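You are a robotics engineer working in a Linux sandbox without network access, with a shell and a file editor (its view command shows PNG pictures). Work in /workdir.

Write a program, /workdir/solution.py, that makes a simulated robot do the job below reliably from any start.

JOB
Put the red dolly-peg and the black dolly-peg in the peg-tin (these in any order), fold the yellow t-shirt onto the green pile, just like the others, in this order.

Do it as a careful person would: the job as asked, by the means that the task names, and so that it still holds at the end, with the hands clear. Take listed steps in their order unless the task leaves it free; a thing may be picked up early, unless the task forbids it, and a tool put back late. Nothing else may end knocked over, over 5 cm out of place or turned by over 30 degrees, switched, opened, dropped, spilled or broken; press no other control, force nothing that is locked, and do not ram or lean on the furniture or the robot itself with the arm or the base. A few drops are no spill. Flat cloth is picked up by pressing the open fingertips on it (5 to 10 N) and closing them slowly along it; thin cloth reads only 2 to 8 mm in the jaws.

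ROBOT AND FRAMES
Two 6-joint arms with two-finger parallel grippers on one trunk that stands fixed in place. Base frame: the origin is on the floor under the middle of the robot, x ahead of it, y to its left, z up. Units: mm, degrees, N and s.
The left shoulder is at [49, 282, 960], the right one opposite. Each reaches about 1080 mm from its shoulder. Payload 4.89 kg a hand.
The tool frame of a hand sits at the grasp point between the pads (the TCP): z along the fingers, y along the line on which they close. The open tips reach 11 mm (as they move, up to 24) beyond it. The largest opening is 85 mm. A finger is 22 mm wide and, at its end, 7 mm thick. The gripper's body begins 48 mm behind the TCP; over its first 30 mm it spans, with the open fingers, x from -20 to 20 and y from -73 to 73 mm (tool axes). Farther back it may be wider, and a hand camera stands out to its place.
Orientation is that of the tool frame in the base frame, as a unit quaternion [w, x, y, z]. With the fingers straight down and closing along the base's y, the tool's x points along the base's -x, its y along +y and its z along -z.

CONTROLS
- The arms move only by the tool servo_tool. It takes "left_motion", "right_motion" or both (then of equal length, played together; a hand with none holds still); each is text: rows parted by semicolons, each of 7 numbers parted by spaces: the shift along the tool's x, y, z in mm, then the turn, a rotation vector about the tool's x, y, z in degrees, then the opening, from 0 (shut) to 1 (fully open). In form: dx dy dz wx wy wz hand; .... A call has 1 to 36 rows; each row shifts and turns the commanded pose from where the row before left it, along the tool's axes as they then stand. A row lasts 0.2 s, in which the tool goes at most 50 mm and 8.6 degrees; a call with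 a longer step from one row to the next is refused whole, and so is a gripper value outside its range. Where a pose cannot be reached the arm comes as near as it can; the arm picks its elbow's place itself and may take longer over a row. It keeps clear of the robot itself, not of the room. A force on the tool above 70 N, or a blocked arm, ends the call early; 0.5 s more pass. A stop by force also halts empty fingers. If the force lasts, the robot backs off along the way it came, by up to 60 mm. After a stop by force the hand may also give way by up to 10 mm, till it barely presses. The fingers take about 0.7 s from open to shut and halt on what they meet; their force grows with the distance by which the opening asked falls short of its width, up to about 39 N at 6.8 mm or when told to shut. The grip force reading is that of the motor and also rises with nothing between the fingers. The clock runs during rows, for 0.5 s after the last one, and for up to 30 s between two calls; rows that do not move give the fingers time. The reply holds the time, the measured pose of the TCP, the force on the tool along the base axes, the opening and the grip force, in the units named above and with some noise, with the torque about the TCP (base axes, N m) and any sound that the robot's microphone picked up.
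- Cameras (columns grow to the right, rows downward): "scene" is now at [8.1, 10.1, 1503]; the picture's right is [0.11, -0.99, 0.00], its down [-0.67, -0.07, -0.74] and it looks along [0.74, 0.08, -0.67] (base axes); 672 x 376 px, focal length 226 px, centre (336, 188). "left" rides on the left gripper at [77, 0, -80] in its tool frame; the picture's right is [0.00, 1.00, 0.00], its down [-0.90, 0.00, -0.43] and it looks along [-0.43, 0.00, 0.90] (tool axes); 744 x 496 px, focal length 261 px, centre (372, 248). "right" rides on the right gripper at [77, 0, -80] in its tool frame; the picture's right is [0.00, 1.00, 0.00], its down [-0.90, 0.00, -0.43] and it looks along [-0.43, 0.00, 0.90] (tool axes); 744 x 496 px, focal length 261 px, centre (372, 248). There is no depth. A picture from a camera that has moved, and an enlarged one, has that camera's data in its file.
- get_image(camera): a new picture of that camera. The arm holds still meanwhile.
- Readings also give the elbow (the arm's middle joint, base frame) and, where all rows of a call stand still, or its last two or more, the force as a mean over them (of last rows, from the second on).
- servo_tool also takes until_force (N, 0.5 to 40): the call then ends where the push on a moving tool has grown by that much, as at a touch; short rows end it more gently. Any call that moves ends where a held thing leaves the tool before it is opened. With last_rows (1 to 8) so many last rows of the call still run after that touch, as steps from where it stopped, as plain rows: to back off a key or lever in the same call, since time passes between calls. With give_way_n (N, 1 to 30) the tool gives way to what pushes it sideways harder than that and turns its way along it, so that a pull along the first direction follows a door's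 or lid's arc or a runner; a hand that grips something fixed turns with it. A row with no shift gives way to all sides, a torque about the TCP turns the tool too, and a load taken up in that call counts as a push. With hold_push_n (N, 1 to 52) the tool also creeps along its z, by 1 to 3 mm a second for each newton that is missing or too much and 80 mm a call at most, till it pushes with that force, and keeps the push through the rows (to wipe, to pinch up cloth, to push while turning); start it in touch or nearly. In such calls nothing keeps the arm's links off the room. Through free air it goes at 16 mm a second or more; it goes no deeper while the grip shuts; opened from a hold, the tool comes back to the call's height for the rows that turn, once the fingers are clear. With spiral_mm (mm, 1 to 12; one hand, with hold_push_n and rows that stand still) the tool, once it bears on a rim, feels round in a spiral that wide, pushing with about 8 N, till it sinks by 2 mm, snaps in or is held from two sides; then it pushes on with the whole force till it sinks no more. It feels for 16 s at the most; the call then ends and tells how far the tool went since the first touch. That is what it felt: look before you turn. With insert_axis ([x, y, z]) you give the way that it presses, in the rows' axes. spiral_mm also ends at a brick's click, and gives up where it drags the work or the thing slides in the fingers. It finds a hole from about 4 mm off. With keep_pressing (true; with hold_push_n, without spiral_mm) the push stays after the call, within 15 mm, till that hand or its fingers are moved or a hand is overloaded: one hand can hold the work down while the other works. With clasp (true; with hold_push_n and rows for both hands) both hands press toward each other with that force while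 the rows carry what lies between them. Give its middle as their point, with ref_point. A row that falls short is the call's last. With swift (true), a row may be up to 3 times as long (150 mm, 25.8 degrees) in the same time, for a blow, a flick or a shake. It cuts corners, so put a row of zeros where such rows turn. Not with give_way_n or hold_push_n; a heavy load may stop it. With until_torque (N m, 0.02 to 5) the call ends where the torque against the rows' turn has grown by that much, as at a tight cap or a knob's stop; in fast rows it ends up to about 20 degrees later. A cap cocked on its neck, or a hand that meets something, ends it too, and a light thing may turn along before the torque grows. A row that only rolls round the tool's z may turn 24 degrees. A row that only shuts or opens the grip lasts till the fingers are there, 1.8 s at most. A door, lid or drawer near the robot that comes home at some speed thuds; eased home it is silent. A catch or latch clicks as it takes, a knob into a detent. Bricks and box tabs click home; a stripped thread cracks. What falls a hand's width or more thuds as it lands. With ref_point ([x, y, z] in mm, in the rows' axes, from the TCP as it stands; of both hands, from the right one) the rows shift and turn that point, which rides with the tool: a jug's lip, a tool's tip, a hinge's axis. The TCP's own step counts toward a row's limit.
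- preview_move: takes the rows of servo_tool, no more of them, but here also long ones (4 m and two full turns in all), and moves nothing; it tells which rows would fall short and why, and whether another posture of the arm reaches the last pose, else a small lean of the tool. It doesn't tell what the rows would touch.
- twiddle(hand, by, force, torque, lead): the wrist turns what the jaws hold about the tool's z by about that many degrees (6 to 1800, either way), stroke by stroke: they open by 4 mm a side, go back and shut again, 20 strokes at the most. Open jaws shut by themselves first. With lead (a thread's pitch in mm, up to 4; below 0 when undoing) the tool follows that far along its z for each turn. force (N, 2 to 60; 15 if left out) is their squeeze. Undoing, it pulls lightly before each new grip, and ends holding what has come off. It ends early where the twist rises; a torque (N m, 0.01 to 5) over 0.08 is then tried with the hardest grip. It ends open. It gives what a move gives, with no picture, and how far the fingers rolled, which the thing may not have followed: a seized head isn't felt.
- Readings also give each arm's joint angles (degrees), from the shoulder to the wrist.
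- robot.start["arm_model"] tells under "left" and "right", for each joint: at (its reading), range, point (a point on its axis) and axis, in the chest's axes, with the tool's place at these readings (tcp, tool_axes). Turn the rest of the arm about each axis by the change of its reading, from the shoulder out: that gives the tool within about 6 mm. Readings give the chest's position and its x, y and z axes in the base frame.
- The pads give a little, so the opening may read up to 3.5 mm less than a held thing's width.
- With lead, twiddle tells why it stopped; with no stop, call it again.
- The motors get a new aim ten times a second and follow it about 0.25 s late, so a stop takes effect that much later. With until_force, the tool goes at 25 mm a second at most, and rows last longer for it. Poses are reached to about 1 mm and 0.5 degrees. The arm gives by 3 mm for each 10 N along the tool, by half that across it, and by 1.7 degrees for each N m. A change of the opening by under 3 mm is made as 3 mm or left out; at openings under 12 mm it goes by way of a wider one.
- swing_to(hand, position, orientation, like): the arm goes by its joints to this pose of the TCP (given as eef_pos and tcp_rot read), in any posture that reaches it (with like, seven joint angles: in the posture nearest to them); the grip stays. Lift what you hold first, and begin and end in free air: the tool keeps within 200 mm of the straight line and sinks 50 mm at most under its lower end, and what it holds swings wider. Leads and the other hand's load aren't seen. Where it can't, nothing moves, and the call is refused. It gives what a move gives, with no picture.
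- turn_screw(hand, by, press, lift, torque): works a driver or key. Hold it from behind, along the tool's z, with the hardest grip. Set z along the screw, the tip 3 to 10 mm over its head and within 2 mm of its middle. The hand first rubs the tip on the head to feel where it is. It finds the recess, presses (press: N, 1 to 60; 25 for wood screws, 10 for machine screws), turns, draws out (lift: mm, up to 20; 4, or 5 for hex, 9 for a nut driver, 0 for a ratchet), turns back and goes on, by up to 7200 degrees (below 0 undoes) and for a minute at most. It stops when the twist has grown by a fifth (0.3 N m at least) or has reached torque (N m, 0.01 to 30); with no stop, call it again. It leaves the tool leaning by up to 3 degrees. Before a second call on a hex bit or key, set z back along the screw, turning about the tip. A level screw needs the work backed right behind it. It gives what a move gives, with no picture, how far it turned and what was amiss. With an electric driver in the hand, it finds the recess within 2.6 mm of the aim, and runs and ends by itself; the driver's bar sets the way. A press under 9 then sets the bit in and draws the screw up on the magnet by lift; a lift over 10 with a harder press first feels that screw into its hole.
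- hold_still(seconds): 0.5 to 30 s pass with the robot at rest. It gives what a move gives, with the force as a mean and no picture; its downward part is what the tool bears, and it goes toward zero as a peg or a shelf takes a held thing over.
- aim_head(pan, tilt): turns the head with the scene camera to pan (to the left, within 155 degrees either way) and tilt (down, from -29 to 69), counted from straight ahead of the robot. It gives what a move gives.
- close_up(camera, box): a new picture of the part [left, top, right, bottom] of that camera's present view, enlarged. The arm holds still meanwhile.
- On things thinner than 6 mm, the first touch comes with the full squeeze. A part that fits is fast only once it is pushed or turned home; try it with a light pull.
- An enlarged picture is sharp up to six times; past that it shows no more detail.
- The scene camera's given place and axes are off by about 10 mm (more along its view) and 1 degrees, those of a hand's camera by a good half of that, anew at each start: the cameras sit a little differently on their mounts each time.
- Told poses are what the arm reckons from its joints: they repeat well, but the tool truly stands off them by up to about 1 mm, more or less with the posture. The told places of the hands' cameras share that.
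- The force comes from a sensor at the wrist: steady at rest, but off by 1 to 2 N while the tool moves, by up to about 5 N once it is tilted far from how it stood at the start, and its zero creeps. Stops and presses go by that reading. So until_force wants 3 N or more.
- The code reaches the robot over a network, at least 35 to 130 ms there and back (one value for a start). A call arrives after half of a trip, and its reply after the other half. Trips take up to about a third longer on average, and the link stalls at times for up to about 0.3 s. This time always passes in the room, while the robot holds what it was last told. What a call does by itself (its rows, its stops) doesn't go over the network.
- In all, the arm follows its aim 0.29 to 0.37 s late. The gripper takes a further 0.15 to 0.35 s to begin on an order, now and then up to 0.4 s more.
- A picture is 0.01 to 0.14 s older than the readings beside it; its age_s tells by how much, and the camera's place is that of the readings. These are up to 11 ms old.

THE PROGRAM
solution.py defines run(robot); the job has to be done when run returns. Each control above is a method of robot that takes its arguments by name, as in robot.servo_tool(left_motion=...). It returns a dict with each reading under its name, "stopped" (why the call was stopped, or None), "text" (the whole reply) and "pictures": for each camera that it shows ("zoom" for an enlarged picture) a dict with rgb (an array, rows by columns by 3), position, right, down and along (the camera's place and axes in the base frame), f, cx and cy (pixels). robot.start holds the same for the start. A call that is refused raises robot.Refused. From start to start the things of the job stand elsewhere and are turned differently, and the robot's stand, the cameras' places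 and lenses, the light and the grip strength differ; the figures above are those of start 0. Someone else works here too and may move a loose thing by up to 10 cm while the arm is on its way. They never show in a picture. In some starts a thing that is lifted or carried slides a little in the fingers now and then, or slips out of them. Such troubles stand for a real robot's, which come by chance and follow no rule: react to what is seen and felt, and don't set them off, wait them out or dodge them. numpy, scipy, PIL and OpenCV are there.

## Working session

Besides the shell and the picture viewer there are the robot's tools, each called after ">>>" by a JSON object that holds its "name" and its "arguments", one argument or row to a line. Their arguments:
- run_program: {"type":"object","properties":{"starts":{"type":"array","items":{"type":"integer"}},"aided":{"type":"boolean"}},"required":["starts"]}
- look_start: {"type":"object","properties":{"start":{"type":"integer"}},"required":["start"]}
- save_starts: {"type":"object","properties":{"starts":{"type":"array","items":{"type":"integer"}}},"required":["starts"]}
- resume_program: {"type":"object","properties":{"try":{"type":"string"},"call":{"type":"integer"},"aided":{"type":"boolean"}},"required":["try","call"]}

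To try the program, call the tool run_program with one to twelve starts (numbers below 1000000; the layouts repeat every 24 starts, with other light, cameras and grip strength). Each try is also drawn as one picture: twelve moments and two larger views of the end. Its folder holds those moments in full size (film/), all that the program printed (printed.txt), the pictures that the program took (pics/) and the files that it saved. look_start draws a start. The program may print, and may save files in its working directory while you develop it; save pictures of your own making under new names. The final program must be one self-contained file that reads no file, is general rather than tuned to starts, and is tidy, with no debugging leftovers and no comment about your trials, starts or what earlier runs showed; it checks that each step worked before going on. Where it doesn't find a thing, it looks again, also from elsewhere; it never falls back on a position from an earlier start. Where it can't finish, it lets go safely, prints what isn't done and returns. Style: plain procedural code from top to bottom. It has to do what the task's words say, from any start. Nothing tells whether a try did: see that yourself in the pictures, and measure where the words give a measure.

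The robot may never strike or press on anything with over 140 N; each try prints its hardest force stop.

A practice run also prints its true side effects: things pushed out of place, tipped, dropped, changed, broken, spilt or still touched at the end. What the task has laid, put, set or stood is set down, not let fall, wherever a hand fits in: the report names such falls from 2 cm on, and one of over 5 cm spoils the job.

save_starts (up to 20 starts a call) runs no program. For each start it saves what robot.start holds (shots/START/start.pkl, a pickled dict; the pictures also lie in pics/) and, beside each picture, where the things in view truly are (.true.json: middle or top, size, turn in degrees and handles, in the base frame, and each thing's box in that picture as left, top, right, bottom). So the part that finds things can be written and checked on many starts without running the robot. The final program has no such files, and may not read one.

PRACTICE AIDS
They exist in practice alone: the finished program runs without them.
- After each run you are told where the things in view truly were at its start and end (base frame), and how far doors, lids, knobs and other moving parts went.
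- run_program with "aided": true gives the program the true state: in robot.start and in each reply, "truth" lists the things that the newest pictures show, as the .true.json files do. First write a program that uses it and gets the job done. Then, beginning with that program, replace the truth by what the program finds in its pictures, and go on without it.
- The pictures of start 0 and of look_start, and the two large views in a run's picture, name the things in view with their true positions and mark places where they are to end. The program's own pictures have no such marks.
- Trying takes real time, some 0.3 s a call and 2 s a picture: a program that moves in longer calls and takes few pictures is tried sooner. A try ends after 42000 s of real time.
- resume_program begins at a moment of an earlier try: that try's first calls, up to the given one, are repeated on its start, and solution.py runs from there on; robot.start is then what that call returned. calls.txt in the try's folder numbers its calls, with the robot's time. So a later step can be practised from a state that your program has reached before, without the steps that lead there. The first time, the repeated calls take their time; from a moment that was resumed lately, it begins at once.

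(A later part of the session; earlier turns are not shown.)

```bash
cd /workdir && sed -n 520,960p solution.py
```

```text
def in_box(box, points, margin=0.0):
    ahead = direction(box[2])
    local = (np.asarray(points)[..., :2] - box[:2]) @ np.stack([ahead, leftward(ahead)], 1)
    return (np.abs(local) < box[3:5] / 2 + margin).all(-1)


def bar_scores(image, step, angle):
    """How much more of an image's value lies on a peg-sized bar than round it, for every place of the bar."""
    offsets = grid((-66, -66), (66 + step, 66 + step), step)
    along, across = np.abs(offsets @ direction(angle)), np.abs(offsets @ leftward(direction(angle)))
    bar = np.clip(PEG_LENGTH / 2 + 1 - along, 0, 2) * np.clip(PEG_WIDTH / 2 + 1 - across, 0, 2)
    border = ((along < 45) & (across > 13) & (across < 20)) | ((along > 55) & (along < 63) & (across < 8))
    return cv2.filter2D(image, -1, (bar / bar.sum() - border / border.sum()).astype(np.float32))


def best_bar(picture, image, low, high, z, allowed):
    """The score, the middle and the heading of the likeliest peg at a level, among the allowed places."""
    angles = np.arange(0.0, 180.0, 7.5)
    for step in (2.0, 1.0):
        cells = grid(low, high, step)
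        seen = from_above(picture, image, cells, z)
        scores = np.stack([bar_scores(seen, step, angle) for angle in angles]) * allowed(cells)
        k, i, j = np.unravel_index(scores.argmax(), scores.shape)
        low, high, angle = cells[i, j] - 75, cells[i, j] + 75, angles[k]
        angles = angle + np.arange(-6.0, 6.1, 1.5)
    return scores[k, i, j], np.array([*cells[i, j], z]), angle


def peg_likeness(picture, colour):
    masks = colours(picture)
    if colour == "red":
        return masks["red"].astype(np.float32)
    return np.clip((0.55 - masks["light"]) / 0.25, 0, 1) * masks["black"]


def find_peg(picture, colour, near=None):
    """A peg on the table or on the pile as (middle, heading), or None."""
    front, right, left = S["edges"]
    pile, z = S["pile"], S["table"] + PEG_WIDTH / 2
    low, high = np.array([front - 60, right]), np.array([1300.0, left])
    if near is not None:
        low, high = np.maximum(low, near[:2] - 190), np.minimum(high, near[:2] + 190)
    likeness = peg_likeness(picture, colour)

    def free(cells):
        return ((cells[..., 0] > front + 8) & (cells[..., 1] > right + 20) & (cells[..., 1] < left - 20)
                & ~in_box(S["tin"], cells, 15.0) & ~in_box(pile, cells, 8.0))

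    score, middle, angle = max(
        best_bar(picture, likeness, low, high, z, free),
        best_bar(picture, likeness, pile[:2] - 190, pile[:2] + 190, z + pile[5], lambda cells: in_box(pile, cells, -5.0)),
        key=lambda bar: bar[0])
    return (middle, angle) if score > 0.38 else None


def survey():
    """Calibrate the cameras, and find the table, the pile and the tin; tell that they were found."""
    robot = S["robot"]
    note(robot.aim_head(pan=4.0, tilt=37.0))
    move({hand: parked(hand) for hand in HANDS}, speed=450.0)
    whole = take("scene")
    pictures = [table_view()]
    S["white"]["scene"] = table_colour(pictures[0])
    middle = 0.5 * np.mean(table_ends(whole))
    for x, apart, height, yaw, pitch in ((680, 220, 340, 0, -8), (660, 200, 260, 45, 0), (720, 200, 260, -45, -5),
                                         (660, 170, 170, 0, 10)):
        move({hand: (above((x, middle + apart * SIDE[hand]), height), tool(-SIDE[hand] * yaw, pitch), FULL_OPENING)
              for hand in HANDS}, speed=400.0)
        note(robot.hold_still(seconds=0.5))
        pictures += [take(hand) for hand in HANDS]
    if calibrate(pictures) < 0.5:
        print("The cameras' calibration is poor.")
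    S["edges"] = (table_front(pictures[1:3], middle), *table_ends(whole))
    withdraw(HANDS)
    for attempt in range(3):
        picture = table_view() if attempt == 0 else hand_view("right", (700.0 + 120 * attempt, S["edges"][1] + 330), 380.0)
        for name, box in (("pile", find_pile(picture)), ("tin", find_box(picture, "blue"))):
            if box is not None and name not in S:
                S[name] = box
        if "pile" in S and "tin" in S:
            return True
    raise GiveUp("the pile or the tin was not found")


def hand_view(hand, spot, height, yaw=0.0):
    """A hand camera's picture of a spot on the table, from about that height."""
    position = above(spot, height)
    for _ in range(40):
        rotation = leant_tool(hand, position, yaw)
        if np.degrees(np.arccos(-rotation[2, 2])) < 16 and reach_left(hand, position, rotation) > 0:
            break
        position[:2] -= 15.0 * direction(outward(hand, position))
    move({hand: (position, rotation, FULL_OPENING)}, speed=400.0)
    return take(hand)


# ---------------------------------------------------------------- pegs

def hand_shape(opening):
    """Points on the outside of a gripper, in its tool frame."""
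    half = opening / 2
    sections = np.array([(tip_reach(opening), 11, half + 7), (-12, 11, half + 14), (-27, 14, half + 32), (-48, 20, 58),
                         (-66, 20, 69), (-90, 38, 69)])
    levels = np.arange(sections[0, 0], -91, -9.0)
    thick, wide = (np.interp(-levels, -sections[:, 0], sections[:, k]) for k in (1, 2))
    points = [(a * min(t, 20 if abs(b) == 1 else 40), b * w, z) for z, t, w in zip(levels, thick, wide)
              for a in (-1, 1) for b in (-1, -0.5, 0.5, 1)]
    points += [(x, y, z) for x in (62, 95) for y in (-16, 16) for z in (-68, -110)]
    points += [(-68, y, z) for y in (-22, 22) for z in (-92, -135)]
    return np.array(points, float)


def box_distance(box, points):
    """How far points lie outside a box's outline; below zero inside it."""
    ahead = direction(box[2])
    local = np.abs((points[..., :2] - box[:2]) @ np.stack([ahead, leftward(ahead)], 1)) - (box[3:5] / 2 - 12.0)
    return np.linalg.norm(np.maximum(local, 0), axis=-1) + np.minimum(local.max(-1), 0) - 12.0


def tin_clearance(points):
    """The least gap that each set of points keeps to the tin's floor and wall and to the pile."""
    tin, pile = S["tin"], S["pile"]
    height, inside = points[..., 2] - S["table"], -box_distance(tin, points) - 3.0
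    wall = np.where(inside > 0, np.hypot(inside, np.maximum(height - tin[5], 0)), np.maximum(height - tin[5], inside))
    shirts = np.hypot(np.maximum(box_distance(pile, points), 0), np.maximum(height - pile[5], 0))
    return np.minimum(np.minimum(wall, shirts), 3 * (height - 4.0)).min(-1)


def peg_grip(middle, yaw, pitch, offset):
    """The tool pose that holds a lying peg at an offset along it, with the tips just clear of what it lies on."""
    rotation = spin(UP, yaw) @ spin([0, 1, 0], -pitch) @ tool(0.0)
    angle = np.radians(np.abs(pitch))
    depth = tip_reach(PEG_WIDTH) - (6.5 - 11.0 * np.sin(angle)) / np.cos(angle)
    along = spin(UP, yaw)[..., 0] * np.asarray(offset)[..., None]
    return middle + along - rotation[..., 2] * np.asarray(depth)[..., None], rotation


def plan_placing(lying, peg=None, grip=None):
    """The grip (pitch, offset) and the tool pose that lay a peg low and clear in the tin, beside one lying there."""
    tin = S["tin"]
    random = np.random.default_rng(0)
    across = leftward(direction(tin[2]))
    across *= np.sign(across @ direction(outward("right", tin)))
    low = np.array([-25.0, -25.0, -35.0, -50.0, 1.0, -25.0, -22.0])
    high = np.array([25.0, 25.0, 35.0, 50.0, 32.0, 25.0, 22.0])
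    if grip is not None:
        low[5:] = high[5:] = grip
    shape = hand_shape(PEG_WIDTH + 12)
    best = None
    for flip in (0.0, 180.0):
        samples = random.uniform(low, high, (2500, 7))
        for spread in (0.12, 0.06, 0.03, 0.0):
            lengthwise, sideways, turn, roll, gap, pitch, offset = samples.T
            yaw = tin[2] + flip + turn
            axis = spin(UP, yaw)[..., 0]
            middle = np.c_[tin[:2] + np.outer(lengthwise, direction(tin[2])) + np.outer(sideways, across),
                           S["table"] + 4.0 + PEG_WIDTH / 2 + gap]
            position, rotation = peg_grip(middle, yaw, pitch, offset)
            rolled = Rotation.from_rotvec(axis * roll[:, None], degrees=True).as_matrix()
            position, rotation = middle + (rolled @ (position - middle)[..., None])[..., 0], rolled @ rotation
            stretch = np.minimum(reach_left("right", position, rotation), reach_left("right", position + 45 * UP, rotation))
            if peg is not None:
                picks = [reach_left("right", *peg_grip(peg[0], peg[1] + turned + 0 * yaw, pitch, offset)) for turned in (0, 180)]
                stretch = np.minimum(stretch, np.maximum(*picks) - 12.0)
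            ends = middle[:, None] + axis[:, None] * np.array([-1.0, 1.0])[:, None] * (PEG_LENGTH / 2 - 4)
            room = np.minimum(-box_distance(tin, ends).max(-1) - 13.0,
                              tin_clearance(position[:, None] + shape @ rotation.transpose(0, 2, 1)))
            if lying is None:
                crowding = 0.1 * np.abs(sideways - 20.0)
            else:
                off_line = (ends[..., :2] - lying[0][:2]) @ leftward(direction(lying[1]))
                crowding = 0.2 * np.clip(22.0 - (off_line * np.sign(off_line.sum(-1))[:, None]).min(-1), 0, 25)
            merit = (np.minimum(room, 7.0) + 3.0 * np.minimum(room - 3.5, 0) + 2.0 * np.minimum(stretch - 5.0, 0) - crowding
                     - 0.25 * gap - 0.6 * np.maximum(gap - 15.0, 0) - 0.05 * (np.abs(pitch) + np.abs(offset)) - 0.03 * np.abs(roll))
            order = np.argsort(-merit)[:25]
            k = order[0]
            if stretch[k] > 2 and room[k] > 2 and (best is None or merit[k] > best[0]):
                best = merit[k], (pitch[k], offset[k]), position[k], rotation[k]
            samples = np.clip(np.repeat(samples[order], 40, 0) + random.normal(size=(1000, 7)) * spread * (high - low), low, high)
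    return best and best[1:]


def look_for_peg(colour):
    """Find a peg with the scene camera, else with the hands' cameras."""
    peg = find_peg(table_view(), colour)
    for hand in HANDS:
        if peg is None:
            peg = find_peg(hand_view(hand, (760.0, np.mean(S["edges"][1:]) + 220 * SIDE[hand]), 330.0), colour)
            withdraw([hand])
    return peg


def pick_peg(hand, colour, peg, grip):
    """Take a peg up from where a close look shows it; tell whether it is held."""
    for looks in range(4):
        poses = [peg_grip(peg[0], peg[1] + turned, *grip) for turned in (0.0, 180.0)]
        position, rotation = max(poses, key=lambda pose: min(reach_left(hand, *pose), 15) - 0.01 * abs(posture(hand, *pose)[1])
                                 - 5 * looks * np.abs(pose[1] - S["aim"][hand][1]).sum())
        if reach_left(hand, position, rotation) < 3:
            return False
        hover = position + 75.0 * UP
        if looks and np.linalg.norm(hover - place(hand)) < 14.0:
            break
        move({hand: [(hover + 50 * UP * (place(hand)[2] > hover[2] + 60), rotation, 60.0), (hover, None, None)]}, speed=350.0)
        peg = find_peg(take(hand), colour, peg[0])
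        if peg is None:
            return False
    else:
        return False
    move({hand: [(position + 45 * UP, rotation, 31.0), (position + 14 * UP, None, None)]}, speed=100.0)
    move({hand: (position, None, None)}, speed=25.0, until_force=6.0)
    set_opening({hand: 0.0})
    move({hand: (above(position, 95.0 + position[2] - S["table"] - 26), None, None)}, speed=120.0)
    return holds_peg(hand)


def holds_peg(hand):
    return 8.0 < grip_width(hand) < 22.0


def relay_peg(hand, colour, peg):
    """Bring a peg to where the right hand can take it in any grip."""
    other = find_peg(table_view(), "black" if colour == "red" else "red")
    spots = [np.array([x, S["pile"][1] + y]) for y in (270.0, 340.0) for x in (720.0, 790.0, 670.0)]
    spots = [spot for spot in spots if other is None or np.linalg.norm(spot - other[0][:2]) > 110] or spots
    spot = min(spots, key=lambda spot: abs(spot[1]))
    spot = above((spot[0], max(spot[1], -120.0) if hand == "left" else spot[1]), PEG_WIDTH / 2)
    for pitch in (0.0, 15.0, 30.0):
        if max(reach_left(hand, *peg_grip(peg[0], peg[1] + turned, pitch, 0.0)) for turned in (0, 180)) > 15:
            break
    if pick_peg(hand, colour, peg, (pitch, 0.0)):
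        position, rotation = peg_grip(spot, outward(hand, spot) / 2, pitch, 0.0)
        move({hand: [(position + 85 * UP, rotation, None), (position + 12 * UP, None, None)]}, speed=160.0)
        move({hand: (position, None, None)}, speed=25.0, until_force=4.0)
    set_opening({hand: 34.0})
    withdraw([hand])


def lay_peg_in_tin(lying, grip):
    """Carry the held peg to the tin, as it now stands, and let go of it on the tin's floor; tell whether that was done."""
    for attempt in range(3):
        plan = plan_placing(lying, grip=grip)
        if plan is None:
            raise GiveUp("the tin is out of reach")
        position, rotation = plan[1:]
        back = np.array([*direction(outward("right", position)), 0.0])
        if attempt == 0:
            move({"right": (np.array([*(position - 230 * back)[:2], S["table"] + 130]), rotation, None)}, speed=200.0)
        if not holds_peg("right"):
            return False
        seen = find_box(take("right"), "blue")
        if seen is None or np.linalg.norm(seen[:2] - S["tin"][:2]) < 12:
            break
        S["tin"] = seen
    move({"right": [(position + 80 * UP - 25 * back, rotation, None), (position + 45 * UP, None, None)]}, speed=160.0)
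    if not holds_peg("right"):
        return False
    move({"right": (position, None, None)}, speed=25.0, until_force=4.0)
    set_opening({"right": PEG_WIDTH + 12})
    move({"right": [(place("right") + 45 * UP, None, None), (position + 110 * UP - 60 * back, None, None)]}, speed=100.0)
    return True


def peg_in_tin(colour):
    """Look into the tin from close by; return the peg as (middle, heading) if it lies there."""
    tin = S["tin"]
    spot = above(tin[:2] - 150 * direction(outward("right", tin)), 230.0)
    move({"right": (spot, leant_tool("right", spot, outward("right", spot)), FULL_OPENING)}, speed=350.0)
    picture = take("right", np.concatenate([box_outline(tin, -20.0), box_outline(tin, 70.0)]))
    likeness = colours(picture)["red" if colour == "red" else "soot"]
    score, middle, angle = best_bar(picture, likeness, tin[:2] - 150, tin[:2] + 150, S["table"] + 14.0,
                                    lambda cells: in_box(tin, cells))
    return (middle, angle) if score > 0.5 else None


def put_pegs_in_tin(done):
    """Put both pegs in the tin, and list the colours of those that are there."""
    waiting, lying = list(PEG_COLOURS), None
    for _ in range(10):
        if not waiting:
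            break
        colour = waiting[0]
        seen = find_box(table_view(), "blue")
        S["tin"] = S["tin"] if seen is None else seen
        peg = look_for_peg(colour)
        released = False
        if peg is not None:
            plan = plan_placing(lying, peg=peg)
            if plan is None:
                relay_peg("left" if peg[0][1] > 0 else "right", colour, peg)
                continue
            released = pick_peg("right", colour, peg, plan[0]) and lay_peg_in_tin(lying, plan[0])
        seen = peg_in_tin(colour) if released or peg is None else None
        withdraw(["right"])
        if seen is not None or (released and find_peg(table_view(), colour) is None):
            done.append(waiting.pop(0))
            lying = seen
        else:
            waiting.reverse()


# ---------------------------------------------------------------- seeing the shirt

CELL = 2.0
BODY_WIDTH, BODY_LENGTH = 316.0, 438.0


def cloth_pixels(picture):
    """The pixels that show the yellow shirt, with its print."""
    if "cloth" not in picture:
        masks = colours(picture)
        parts = blobs(morph(masks["yellow"], cv2.MORPH_CLOSE, 2), 40)
        cloth = np.any([part for part in parts if part.sum() > 0.05 * parts[0].sum()] or [masks["yellow"] & False], 0)
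        bridged = morph(cloth | masks["purple"], cv2.MORPH_CLOSE, 5) & morph(masks["purple"], cv2.MORPH_DILATE, 6)
        picture["cloth"] = ndimage.binary_fill_holes(ndimage.binary_propagation(cloth, mask=cloth | bridged))
    return picture["cloth"]


def table_cells():
    near, right, left = S["edges"]
    return grid((near - 60, right), (1300.0, left), CELL)


def value_at(image, spots):
    """An image of the table's cells, read at spots."""
    index = (np.asarray(spots) - (S["edges"][0] - 60, S["edges"][1])) / CELL
    return ndimage.map_coordinates(image, np.moveaxis(index, -1, 0), order=1, mode="nearest")


def clear_pixels(picture):
    """The pixels in which a hand's own fingers cannot be."""
    rows, columns = np.indices(picture["rgb"].shape[:2])
    return (rows < picture["cy"] + 0.14 * picture["f"]) | (np.abs(columns - picture["cx"]) > 0.9 * picture["f"])


def footprint(pictures, level, pixels=cloth_pixels):
    """The cells that the shirt, or another thing's pixels, cover at a level over the table in all pictures that show them."""
    cells, z = table_cells(), S["table"] + level
    shown, denied = np.zeros((2, *cells.shape[:2]), bool)
    for picture in pictures:
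        cloth = pixels(picture)
        shown |= from_above(picture, cloth, cells, z) > 0.5
        if picture["camera"] != "scene":
            denied |= from_above(picture, clear_pixels(picture) & ~cloth, cells, z) > 0.5
    parts = blobs(morph(shown & ~denied, cv2.MORPH_OPEN, 1), 300)
    return ndimage.binary_fill_holes(parts[0]) if parts else None


def heights(pictures, mask, base):
    """The height of the cloth over each cell, from where its weave matches in two pictures."""
    part = ndimage.find_objects(morph(mask, cv2.MORPH_DILATE, 8).astype(int))[0]
    cells, weight = table_cells()[part], morph(mask, cv2.MORPH_ERODE, 1)[part].astype(np.float32)
    shades = [np.log(cv2.GaussianBlur(p["rgb"].astype(np.float32), (0, 0), 0.6)[..., :2].mean(2) + 6.0) for p in pictures]
    levels = np.arange(-4.0, 70.0, 2.0)
    scores = []
    for level in levels:
        seen = [from_above(p, shade, cells, S["table"] + base + level) for p, shade in zip(pictures, shades)]
        a, b = (np.clip(s - cv2.GaussianBlur(s, (0, 0), 2.5), -0.05, 0.05) * weight for s in seen)
        ab, aa, bb = (cv2.GaussianBlur(v, (0, 0), 4.0) for v in (a * b, a * a, b * b))
        scores.append(ab / np.sqrt(aa * bb + 1e-12) - 0.001 * level)
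    result = np.zeros(mask.shape)
    result[part] = ndimage.median_filter(levels[np.argmax(scores, 0)], 5)
    return result * mask


def outline_of(mask):
    """Points about 2 mm apart round a footprint, anticlockwise."""
    contour = max(cv2.findContours(mask.astype(np.uint8), cv2.RETR_EXTERNAL, cv2.CHAIN_APPROX_NONE)[0], key=len)[:, 0]
    points = ndimage.gaussian_filter1d(table_cells()[contour[:, 1], contour[:, 0]], 1.5, axis=0, mode="wrap")
    points = points if cv2.contourArea(points.astype(np.float32), True) > 0 else points[::-1]
    along = np.concatenate([[0.0], np.cumsum(np.linalg.norm(np.diff(points, axis=0), axis=1))])
    return np.stack([np.interp(np.arange(0.0, along[-1], CELL), along, points[:, k]) for k in (0, 1)], 1)


def corners_of(outline):
    """The outline's outer corners as (tip, outward direction, degrees by which the outline turns there)."""
    before, after = outline - np.roll(outline, 17, 0), np.roll(outline, -17, 0) - outline
    turn = wrap(np.degrees(np.arctan2(*after.T[::-1]) - np.arctan2(*before.T[::-1])))
    peaks = np.nonzero((turn >= ndimage.maximum_filter1d(turn, 25, mode="wrap")) & (turn > 27))[0]
    return [(outline[k], unit(unit(before[k]) - unit(after[k])), turn[k]) for k in peaks]


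def describe(pictures, level=3.0, base=0.0):
    """What two pictures from above show of the shirt, or None."""
    mask = footprint(pictures, base + level)
    if mask is None:
        return None
    cells, outline = table_cells(), outline_of(mask)
    printed = np.any([from_above(p, colours(p)["purple"], cells, S["table"] + base + level) > 0.5 for p in pictures], 0)
    inside = CELL * (ndimage.distance_transform_edt(mask) - ndimage.distance_transform_edt(~mask) + 0.5 - mask)
    return dict(spots=cells[mask], middle=cells[mask].mean(0), outline=outline, corners=corners_of(outline), inside=inside,
                height=heights(pictures, mask, base), print=cells[printed & (inside > 6)])


def look_down(middle):
    """Pictures of both hands' cameras from high over the near half of the table, either side of a y."""
    goals = {}
    for hand in HANDS:
        position = above((S["edges"][0] + 140, middle + 150.0 * SIDE[hand]), 390.0)
        while reach_left(hand, position, tool(0.0, 9.0)) < 10:
            position[:2] -= 10.0 * direction(outward(hand, position))
        goals[hand] = position, tool(0.0, 9.0), FULL_OPENING
    travel(goals)
    return [take(hand) for hand in HANDS]


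def look_at_shirt(middle=None, level=3.0, base=0.0):
    """The shirt as seen from above a y, or else from above where the scene camera shows it."""
    for _ in range(4):
        if middle is None:
            travel({hand: parked(hand) for hand in HANDS})
            rough = footprint([table_view()], 10.0)
            middle = np.mean(S["edges"][1:]) if rough is None else table_cells()[rough][:, 1].mean()
        seen = describe(look_down(middle), level, base)
        if seen is not None and abs(seen["middle"][1] - middle) < 130:
            return seen
        middle = seen and seen["middle"][1]
    raise GiveUp("the shirt was not found on the table")


def hanging_shirt():
    """How far the shirt hangs below the two hands that hold it, and whether its print faces the robot."""
    top = np.mean([held_spot(hand) for hand in HANDS], 0)
    picture = take("scene", [top + (x, y, z) for x in (-60, 60) for y in (-340, 340) for z in (-520, 60)])
    cloth = cloth_pixels(picture)
    if not cloth.any():
        return 400.0, True
    origin, ways = rays(picture, np.argwhere(cloth)[:, ::-1])
    lowest = np.percentile(origin[2] + ways[:, 2] * (top[0] - origin[0]) / ways[:, 0], 0.1)
    return np.clip(top[2] - lowest, 150.0, 450.0), colours(picture)["purple"][cloth].mean() > 0.004


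def find_hem(seen):
    """The flaw and the two corners of the edge that is most like a hem: flat, straight and between two parallel sides."""
    best = np.inf, None, None
    ups = np.arange(30.0, 160.0, 25.0)
    for first, second in itertools.permutations(seen["corners"], 2):
        span = second[0] - first[0]
        length, inward = np.linalg.norm(span), leftward(unit(span))
        if not 235 < length < 345:
```

```bash
cd /workdir && sed -n 960,1390p solution.py
```

```text
        if not 235 < length < 345:
            continue
        edge = first[0] + np.linspace(0.08, 0.92, 16)[:, None] * span
        bulge = value_at(seen["inside"], edge)
        height = np.median(value_at(seen["height"], edge[2:-2] + np.array([16.0, 26.0, 36.0, 50.0, 70.0])[:, None, None] * inward))
        sides = np.array([value_at(seen["inside"], corner[0] + ups[:, None] * inward) for corner in (first, second)]).T
        slopes, starts = np.polyfit(ups, sides, 1)
        flaw = (abs(length - 305) / 30 + np.maximum(bulge / 15, -bulge / 4).mean() + max(height - 4, 0) / 3
                + (sides - starts - ups[:, None] * slopes).std(0).sum() / 2 + 8 * abs(slopes.sum()) + 4 * np.abs(slopes).max()
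                + np.maximum(np.abs(starts - 3) - 8, 0).sum() / 5 + max(85000 - CELL ** 2 * len(seen["spots"]), 0) / 6000)
        if flaw < best[0]:
            best = flaw, first, second
    return best


def sleeve_ends(seen, first, second):
    """The tips that stand out farthest to either side of the body, well away from the hem between two spots."""
    across = unit(second - first)
    up = (seen["outline"] - first) @ leftward(across)
    upper = seen["outline"][up >= min(0.45 * up.max(), up.max())]
    return [tip_toward(seen, upper, unit(side * across + 0.25 * leftward(across))) for side in (-1, 1)]


def trailing_tips(seen, ahead):
    """Of a shirt that was laid out in a direction, the tip that hung lowest and the held end that is farther from it."""
    lowest = tip_toward(seen, seen["outline"], -ahead)
    along = seen["outline"] @ ahead
    leading = seen["outline"][along > along.max() - 0.35 * np.ptp(along)]
    ends = [tip_toward(seen, leading, unit(side * leftward(ahead) + 0.3 * ahead)) for side in (-1, 1)]
    return [lowest, max(ends, key=lambda end: np.linalg.norm(end[0] - lowest[0]))]


def tip_toward(seen, points, way):
    """The outline's farthest point in a direction and the outward direction of the cloth that ends there."""
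    tip = points[np.argmax(points @ way)]
    return tip, unit(tip - seen["spots"][np.linalg.norm(seen["spots"] - tip, axis=1) < 45].mean(0))


def far_tips(seen, turn):
    """The two ends of the footprint along its longest line, turned by some degrees."""
    outline = seen["outline"]
    distances = np.linalg.norm(outline[:, None] - outline, axis=2)
    a, b = np.unravel_index(distances.argmax(), distances.shape)
    way = direction(heading(outline[a] - outline[b]) + turn)
    return [(outline[np.argmax(side * outline @ way)], side * way) for side in (-1, 1)]


def to_table(lie, local):
    """Spots of the shirt (across to its left, up from its hem) on the table, for a lie (x, y, heading, skew)."""
    local, ahead = np.asarray(local, float), direction(lie[2])
    return np.asarray(lie[:2]) + local[..., :1] * (leftward(ahead) + lie[3] * ahead) + local[..., 1:] * ahead


def to_shirt(lie, spots):
    ahead = direction(lie[2])
    across = (spots - lie[:2]) @ leftward(ahead)
    return np.stack([across, (spots - lie[:2]) @ ahead - lie[3] * across], -1)


def fit_shirt(seen):
    """The lie (x, y, heading, skew, width, where the hem ends) of an open shirt that fits best, and its misfit in mm."""
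    def misfit(lie):
        half = [(lie[4] / 2, up) for up in range(50, 231, 30)] + [(across, lie[5]) for across in (20, 60, 100, 130)]
        half += [(125, 406), (100, 417), (75, 428), (52, BODY_LENGTH - 2), (15, 424)]
        local = np.array(half + [(-across, up) for across, up in half])
        return np.append(value_at(seen["inside"], to_table(lie, local)),
                         [0.4 * (lie[4] - BODY_WIDTH), 0.2 * (lie[5] - 10), 20 * lie[3]])

    fits = [least_squares(misfit, [*seen["middle"] - 230 * direction(turn), turn, 0.0, BODY_WIDTH, 10.0], loss="soft_l1",
                          f_scale=4.0, x_scale=(1, 1, 0.3, 0.005, 1, 1), max_nfev=40)
            for turn in range(0, 360, 45)]
    best = min(fits, key=lambda fit: fit.cost)
    return best.x, np.abs(best.fun).mean()


def unevenness(seen, lie):
    """The height of the highest folds on the shirt's body."""
    return np.percentile(value_at(seen["height"], to_table(lie, grid((-120, 60), (121, 380), 8.0))), 95)


# ---------------------------------------------------------------- handling cloth

def tips_at(spot, height, rotation, opening):
    """The tool pose whose lowest point stands at a height, with the fingertips over a spot."""
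    position = above(spot, 0.0) - tip_reach(opening) * rotation[..., 2]
    position[..., 2] = S["table"] + height - (rotation[..., 2, :] @ hand_shape(opening).T).min(-1)
    return position, rotation, opening


def carried(hand, spot, height, rotation, room=26.0):
    """A waypoint with the shut fingertips over a spot and room to open them, leant outward as far as the arm's reach asks."""
    leant = spin([*leftward(direction(outward(hand, spot))), 0], -np.arange(0.0, 84.0, 2.0)) @ rotation
    position = tips_at(spot, height, leant, room)[0]
    k = np.argmax(np.minimum(reach_left(hand, position, leant), 14.0))
    return position[k], leant[k], 0.0


def possible(hand, pose, boxes=("pile", "tin")):
    """Whether the arm reaches a pose, with its gripper clear of the pile and the tin."""
    points = pose[0] + hand_shape(max(pose[2], 26.0)) @ pose[1].T
    return reach_left(hand, *pose[:2]) > 5 and not any(
        ((box_distance(S[box], points) < 10) & (points[:, 2] < S["table"] + S[box][5] + 1.5)).any() for box in boxes)


def ground(spot):
    """The height over the table of what lies under the cloth at a spot."""
    return S["pile"][5] + 2.0 if box_distance(S["pile"], spot) < 0 else 0.0


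def stop(spot, height, turn=0.0, tilt=(0.0, 0.0)):
    """A stop on a hand's way: it has turned by some degrees there, and its fingers point aside by a vector of degrees."""
    return spot, height, turn, np.asarray(tilt)


def job(spot, closing, stops, weight=0.3, upright=False):
    """A pinch at a spot, best closing along a heading, and the stops through which it is carried."""
    return dict(spot=spot, closing=closing, stops=stops, weight=weight, upright=upright)


def stances(hand, task):
    """The ways (cost, yaw, pitch, share of the tilts) in which a hand reaches a job's spot with both fingertips level."""
    offset, pitch = grid((-180, -35), (180, 36), 5.0).reshape(-1, 2).T
    yaw = wrap(offset + task["closing"])
    rotation = tool(yaw, pitch)
    low, high = (tips_at(task["spot"], ground(task["spot"]) + height, rotation, 30.0)[0] for height in (0.0, 70.0))
    fits = np.minimum(reach_left(hand, low, rotation), reach_left(hand, high, rotation)) > 8
    cost = (np.abs(pitch) + task["weight"] * np.abs(wrap(offset + 90, 180))
            + 0.3 * np.maximum(np.abs(posture(hand, low, rotation)[1]) - 100, 0))
    best = {}
    for k in np.argsort(cost):
        if fits[k]:
            best.setdefault((round(offset[k] / 22.5), round(pitch[k] / 15)), (cost[k], yaw[k], pitch[k]))
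    shares = (1.0, 0.6, 0.2) if task["stops"][-1][3].any() else (1.0,)
    return [(way[0] + 25.0 * (1 - share), *way[1:], share) for way in best.values() for share in shares]


def route(hand, task, yaw, pitch, share):
    """A hand's way of doing a job, or None if the arm cannot go it."""
    rotation, stops = tool(yaw, pitch), task["stops"]
    pitches = np.linspace(pitch, 0.0 if task["upright"] else np.clip(pitch, -20.0, 20.0), len(stops))
    wanted = [tool(yaw + turn, kept, share * np.linalg.norm(tilt), heading(tilt)) for (_, _, turn, tilt), kept in zip(stops, pitches)]
    way = [carried(hand, spot, height, best) for (spot, height, _, _), best in zip(stops, wanted)]
    if stops[-1][0][0] < S["edges"][0]:
        # Beyond the table's edge the gripper's body may sink below the top, so that the tips still end low.
        position, tilted, _ = way[-1]
        position[2] = min(position[2], S["table"] + stops[-1][1] + 20.0 - 22.0 * tilted[2, 2])
    poses = [tips_at(task["spot"], ground(task["spot"]), rotation, 30.0)] + way
    if not all(possible(hand, pose) for pose in poses) or np.abs(np.diff([posture(hand, *pose[:2])[1] for pose in poses])).max() > 150:
        return None
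    poses.append(drawn_back(hand, way[-1], 90.0, 0.0))
    return dict(spot=task["spot"], yaw=yaw, rotation=rotation, way=way, balls=[arm_balls(hand, *pose[:2]) for pose in poses],
                lean=max(np.degrees(Rotation.from_matrix(pose[1] @ best.T).magnitude()) for pose, best in zip(way, wanted)))


def plan_hands(tasks):
    """The cost and the routes of the best way in which hands do their jobs together, or (inf, None)."""
    routes = {}
    options = [[(hand, way) for way in stances(hand, task)] for hand, task in tasks.items()]
    for choice in sorted(itertools.product(*options), key=lambda choice: sum(way[0] for _, way in choice))[:4000]:
        for hand, way in choice:
            if (hand, way) not in routes:
                routes[hand, way] = route(hand, tasks[hand], *way[1:])
        plan = {option[0]: routes[option] for option in choice}
        if all(plan.values()) and (len(plan) == 1 or arms_gap(*(plan[hand]["balls"] for hand in HANDS)) > 18):
            return sum(way[0] + 0.3 * plan[hand]["lean"] + 0.1 * np.linalg.norm(plan[hand]["spot"] - arm_base(hand)[:2])
                       for hand, way in choice), plan
    return np.inf, None


def cheapest(plans):
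    return min(plans, key=lambda pair: pair[0], default=(np.inf, None))


def plan_jobs(*jobs):
    """Share one or two jobs between the hands in the best way."""
    return cheapest(plan_hands(dict(zip(hands, jobs))) for hands in (HANDS, HANDS[::-1]))


def holds_cloth(hand):
    return S["aim"][hand][2] < 1 and grip_width(hand) > 0.9


def held_spot(hand):
    position, rotation = S["aim"][hand][:2]
    return position + 22.0 * rotation[:, 2]


def through(*steps):
    return {hand: [step[hand] for step in steps] for hand in steps[0]}


def pinch(plan, opening, thickness=0.0, least=2.4):
    """Press the open fingertips on the cloth and close them along it, anew and wider where a hand gets too little."""
    def poses(height, width):
        return {hand: tips_at(plan[hand]["spot"], ground(plan[hand]["spot"]) + thickness + height, plan[hand]["rotation"], width)
                for hand in hands}

    hands = list(plan)
    travel({**{hand: parked(hand) for hand in HANDS}, **poses(70.0, opening)})
    for wide in (opening, opening + 10.0):
        rows = path(poses(9.0, wide), 130.0)
        steps = [poses(height, wide) for height in (4.0, 1.0, -0.5)]
        steps += [poses(0.2 if k % 2 == 0 else -0.5, width) for k, width in enumerate((0.8 * wide, 0.6 * wide, 13.0, 0, 0, 0, 0))]
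        play({hand: rows[hand] + [step[hand] for step in steps] for hand in hands})
        weak = [hand for hand in hands if holds_cloth(hand) and grip_width(hand) >= least and S["reply"][hand + "_finger_force"] < 15]
        if weak:
            play({hand: [(*S["aim"][hand][:2], width) for width in (max(grip_width(hand), 3.5) + 2.0, 0.0)] for hand in weak})
        hands = [hand for hand in hands if not holds_cloth(hand) or grip_width(hand) < least]
        if not hands or wide > opening:
            break
        play(through(poses(3.0, wide), poses(9.0, wide + 10.0), poses(9.0, wide + 10.0)))
        least = 0.0
    return all(holds_cloth(hand) for hand in plan)


def drawn_back(hand, pose, distance, opening):
    """A pose with the fingers open and drawn back out of the cloth, within the arm's reach."""
    position = pose[0] - distance * unit(pose[1][:, 2] - 0.3 * UP)
    position[:2] -= np.clip(6.0 - posture(hand, position, pose[1])[0], 0, 40) * direction(outward(hand, position))
    return position, pose[1], opening


def let_go(rows, opening=28.0):
    """Play rows for the hands, then open the fingers and draw them back; tell whether that went as meant."""
    stopped = play({hand: rows[hand] + [drawn_back(hand, rows[hand][-1], distance, opening) for distance in (0.0, 12.0, 40.0, 70.0)]
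                    for hand in rows})
    if stopped:
        set_down()
    return not stopped


def set_down():
    """Lay down whatever cloth the hands still hold: in place if it is low, else drawn out over the free table by one hand."""
    holding = [hand for hand in HANDS if holds_cloth(hand)]
    if holding and held_spot(holding[0])[2] > S["table"] + 140:
        hand, other = holding[0], OTHER[holding[0]]
        set_opening({other: 40.0})
        move({other: [(place(other) + [*-60 * direction(outward(other, place(other))), 40], None, None), parked(other)]}, 400.0)
        upright = tool(outward(hand, place(hand)))
        middle, way = np.array([S["edges"][0] + 170, work_middle() + 50]), np.array([0.0, SIDE[hand]])
        move({hand: [carried(hand, middle + along * way, height, upright)
                     for along, height in ((-120, 480.0), (-120, 400.0), (60, 170.0), (240, 20.0))]})
    elif holding:
        move({hand: carried(hand, held_spot(hand)[:2], ground(held_spot(hand)) + 15.0, S["aim"][hand][1]) for hand in holding})
    set_opening({hand: max(S["aim"][hand][2], 34.0) for hand in HANDS})


def carry(plan, opening, thickness=0.0, least=0.0, speed=170.0):
    """Pinch, go the planned routes and let go; tell whether that went as planned."""
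    if not (plan and pinch(plan, opening, thickness, least)):
        set_down()
        return False
    return let_go(path({hand: plan[hand]["way"] for hand in plan}, speed))


# ---------------------------------------------------------------- spreading the shirt

def work_middle():
    """The y at which the shirt is spread and folded."""
    return float(np.clip(max(S["pile"][1] + 410.0, S["tin"][1] + 235.0), 0.0, 150.0))


def firm_spots(seen, depth):
    """The spots well inside the shirt's outline that have level ground under them."""
    spots = seen["spots"]
    inside = value_at(seen["inside"], spots) * ((np.abs(box_distance(S["pile"], spots)) > 20) & (spots[:, 0] > S["edges"][0] + 22))
    return spots[inside >= min(depth, inside.max())]


def drag_near(seen):
    """Draw the whole shirt over the table to where both hands reach it."""
    shift = np.array([S["edges"][0] + 170, work_middle()]) - seen["middle"]
    spots, closing = firm_spots(seen, 18.0), heading(far_tips(seen, 0.0)[0][1]) + 90
    for lead in (0.0, 0.25, 0.5, 1.0) if len(seen["spots"]) * CELL ** 2 < 50000 else (1.0, 0.5, 0.0):
        spot = spots[np.linalg.norm(spots - seen["middle"] - lead * shift, axis=1).argmin()]
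        height = 14.0 + (S["pile"][5] + 20) * (box_distance(S["pile"], np.linspace(spot, spot + shift, 12)).min() < 50)
        plan = plan_jobs(job(spot, closing, [stop(spot, height), stop(spot + 0.9 * shift, height), stop(spot + shift, 14.0)]))[1]
        if plan:
            return carry(plan, 45.0, 3.0)
    raise GiveUp("the shirt lies out of reach")


def shake_out():
    """Undo the shirt's folds: lift it with one hand and draw it out over the table, then again by the end that hung lowest."""
    way = direction(180.0)
    for _ in range(2):
        seen = look_at_shirt(None, 8.0)
        spots = firm_spots(seen, 16.0)
        spot = spots[np.argmax(spots @ way - 0.3 * np.abs((spots - seen["middle"]) @ leftward(way)))]
        near = np.array([S["edges"][0] + 170, spot[1]])
        plan = plan_jobs(job(spot, heading(way) + 90, [stop(spot, ground(spot) + 60), stop(near, 470.0)], 0.1, True))[1]
        if plan is None:
            drag_near(seen)
        elif pinch(plan, 28.0, 2.0, 0.0):
            move({hand: plan[hand]["way"] for hand in plan}, speed=260.0)
            way = np.array([0.0, -SIDE[next(iter(plan))]])
        set_down()


def plan_hold(tips, inset, by_hem, swapped=False):
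    """Plan to pinch two tips of the shirt and to lift it up between the hands, which face the robot side by side."""
    plans = []
    for left, right in (tips, tips[::-1]):
        spots = dict(left=left[0] - inset * left[1], right=right[0] - inset * right[1])
        start, span = (spots["left"] + spots["right"]) / 2, spots["left"] - spots["right"]
        turn, apart = wrap(90 - heading(span)), np.linalg.norm(span) - 4
        if abs(turn) > 115 or (swapped and turn > -45):
            continue
        shift = np.array([S["edges"][0] + 130, work_middle()]) - start
        tasks = {}
        for hand, tip in zip(HANDS, (left, right)):
            stops = [stop(start + share * shift + SIDE[hand] * apart / 2 * direction(heading(span) + share * turn),
                          55 + 415 * share, share * turn) for share in (0.0, 0.25, 0.5, 0.75, 1.0)]
            tasks[hand] = job(spots[hand], heading(tip[1]) if by_hem else heading(span) + 90, stops, upright=True)
        plans.append(plan_hands(tasks))
    return cheapest(plans)


def both(middle, height, apart, line):
    """Waypoints that hold the shirt out along a heading (from the right hand to the left), each hand turned with it."""
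    ways = {}
    for hand in HANDS:
        spot = middle + SIDE[hand] * apart / 2 * direction(line)
        ways[hand] = carried(hand, spot, height, tool(np.clip(line + S["twist"][hand], *outward(hand, spot) + np.array([-145, 145]))))
    return ways


def hold_up(plan):
    """Lift the pinched shirt between the hands and pull it taut; return how far apart they are, or None if it slips."""
    if move({hand: plan[hand]["way"] for hand in HANDS}, speed=300.0) or not all(map(holds_cloth, HANDS)):
        return None
    S["twist"] = {hand: heading(-S["aim"][hand][1][:, 0]) - 90 for hand in HANDS}
    middle = (held_spot("left") + held_spot("right"))[:2] / 2
    apart = np.linalg.norm(held_spot("left") - held_spot("right"))
    play(through(*[both(middle, 470.0, wide, 90.0) for wide in np.arange(apart + 10, max(apart + 20, 540.0), 10.0)]), until_force=3.2)
    return np.linalg.norm(held_spot("left") - held_spot("right")) - 8.0 if all(map(holds_cloth, HANDS)) else None


def laying_way(end, way, apart, length):
    """Waypoints that lower the held shirt till it touches and draw it out along a heading, to end at a spot."""
    ahead, line = direction(way), wrap(way, 180) + 90
    stops = [(length + 25, length + 25), (length - 5, length - 10)]
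    stops += [(share * length, 6 + share * (length - 16)) for share in (0.75, 0.5, 0.25, 0.1, 0.0)]
    middle = (held_spot("left") + held_spot("right"))[:2] / 2
    turning = [both(middle + share * (end - stops[0][0] * ahead - middle), 470.0, apart, 90 + share * (line - 90))
               for share in ((0.33, 0.67) if abs(line - 90) > 35 else ())]
    return through(*turning, *[both(end - behind * ahead, height, apart, line) for behind, height in stops])


def plan_laying(apart, length, ways, outline, margin, square):
    """Where the hands end and their heading on the way there, so that an outline (behind, aside) lies free and in reach."""
    near, _, left = S["edges"]
    ends = grid((near + 10, max(S["pile"][1] + 140, -200)), (1100.0, left - 100), 10.0).reshape(-1, 1, 2)
    choices = []
    for way in ways:
        ahead, across = direction(way), direction(wrap(way, 180) + 90)
        points = ends - outline[:, :1] * ahead + outline[:, 1:] * across
        room = np.min([box_distance(S["pile"], points) - 15, box_distance(S["tin"], points) - 15,
                       points[..., 0] - near - margin, left - 10 - points[..., 1]], 0).min(1)
        far = np.max([np.linalg.norm(ends[:, 0] - back * ahead + SIDE[hand] * apart / 2 * across - arm_base(hand)[:2], axis=1)
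                      for hand in HANDS for back in (0.0, length + 25)], 0)
        if square:
            cost = far + 6.0 * abs(wrap(way, 180)) - 8 * np.minimum(room, 0) + np.abs(ends[:, 0, 1] - work_middle())
        else:
            cost = far + 0.5 * abs(wrap(way, 180)) - 3 * np.minimum(room, 0) + 20 * np.maximum(far - 1058, 0)
        choices += [(cost[k], ends[k, 0], way) for k in np.argsort(cost)[:40]]
    for _, end, way in sorted(choices, key=lambda choice: choice[0]):
        poses = laying_way(end, way, apart, length)
        if (all(possible(hand, pose) for hand in HANDS for pose in poses[hand])
                and arms_gap(*([arm_balls(hand, *pose[:2]) for pose in poses[hand]] for hand in HANDS)) > 18):
            return end, way
    return None


def lay_out(apart, by_hem):
    """Lay the held shirt out; return where the hands ended and their heading, or None.

    Hanging by its hem with its front to the robot, it is laid face down. With its back to the robot it is laid sideways,
    so that the hands can change corners."""
    length, print_shows = hanging_shirt()
    ways, margin = np.arange(-30.0, 31.0, 7.5), np.clip(415.0 - length, 10.0, 30.0)
    half = [(behind, max(apart / 2 + 25, 200) if behind < 100 else 200) for behind in np.linspace(-15, length, 7)]
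    if by_hem and print_shows:
        ways, margin = ways + 180, 14.0
        half = [(-15, 160), (100, 160), (210, 185), (255, 215), (295, 225), (320, 205), (345, 175), (370, 140), (388, 95), (405, 52)]
    elif by_hem:
        ways, margin, half = [-89.0], 25.0, [(behind, 160) for behind in (-12, 200, length)]
    outline = np.array([(behind, aside * k) for behind, aside in half for k in (-1, 0, 1)])
    plan = plan_laying(apart, length, ways, outline, margin, by_hem and print_shows)
    if plan is None:
        set_down()
        return None
    rows = path(laying_way(*plan, apart, length), 230.0)
    for hand in HANDS if by_hem else ():
        position, rotation, _ = rows[hand][-1]
        rows[hand] += [(position - drop * UP, rotation, width) for drop, width in ((4, 0), (6, 0), (6.7, 16), (6, 28), (6.7, 34))]
    return plan if let_go(rows, 34.0 if by_hem else 28.0) else None


def next_hold(seen, held, laid, rounds):
    """The name of the next hold and the two tips that it takes, after a hold that was laid out or after none."""
    flaw, *hem = find_hem(seen)
    if flaw < 5.0 and (held == "sleeves" or (held == "hem" and abs(laid[1]) < 120)):
        return "hem", hem
    if flaw < 8.5:
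        return "sleeves", sleeve_ends(seen, hem[0][0], hem[1][0])
    if held == "hem":
        return "sleeves", sleeve_ends(seen, laid[0], laid[0] + leftward(direction(laid[1])))
    if held and rounds % 4 != 3:
        return "sleeves", trailing_tips(seen, direction(laid[1]))
    return "tips", far_tips(seen, 70.0 * bool(held))


def spread_shirt():
    """Lift the shirt by two tips, by its sleeves and by its hem in turn, till it lies flat; return what is seen and its lie."""
    held, laid, tries = None, None, 0
    for rounds in range(20):
        seen = look_at_shirt(laid and laid[0][1] - 200 * direction(laid[1])[1])
        lie, misfit = fit_shirt(seen)
        if (misfit < min(2.2 + 0.5 * tries, 3.5) and unevenness(seen, lie) < min(11 + 2 * tries, 16)
                and len(seen["print"]) < 60 and abs(wrap(lie[2])) < 45 and lie[5] < min(26 + 6 * tries, 45)):
            return seen, lie
        step, tips = next_hold(seen, held, laid, rounds)
        by_hem = step == "hem"
        cost, plan = plan_hold(tips, 26.0 if by_hem else 20.0, by_hem, by_hem and held == "hem")
        for inset in () if by_hem or not held else (40.0, 65.0):
            plan = plan or plan_hold(tips, inset, False)[1]
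        astray = np.linalg.norm(seen["middle"] - (S["edges"][0] + 170, work_middle()))
        if (plan is None and astray > 70) or (not held and cost > 215 and astray > 150):
            drag_near(seen)
            held = laid = None
```

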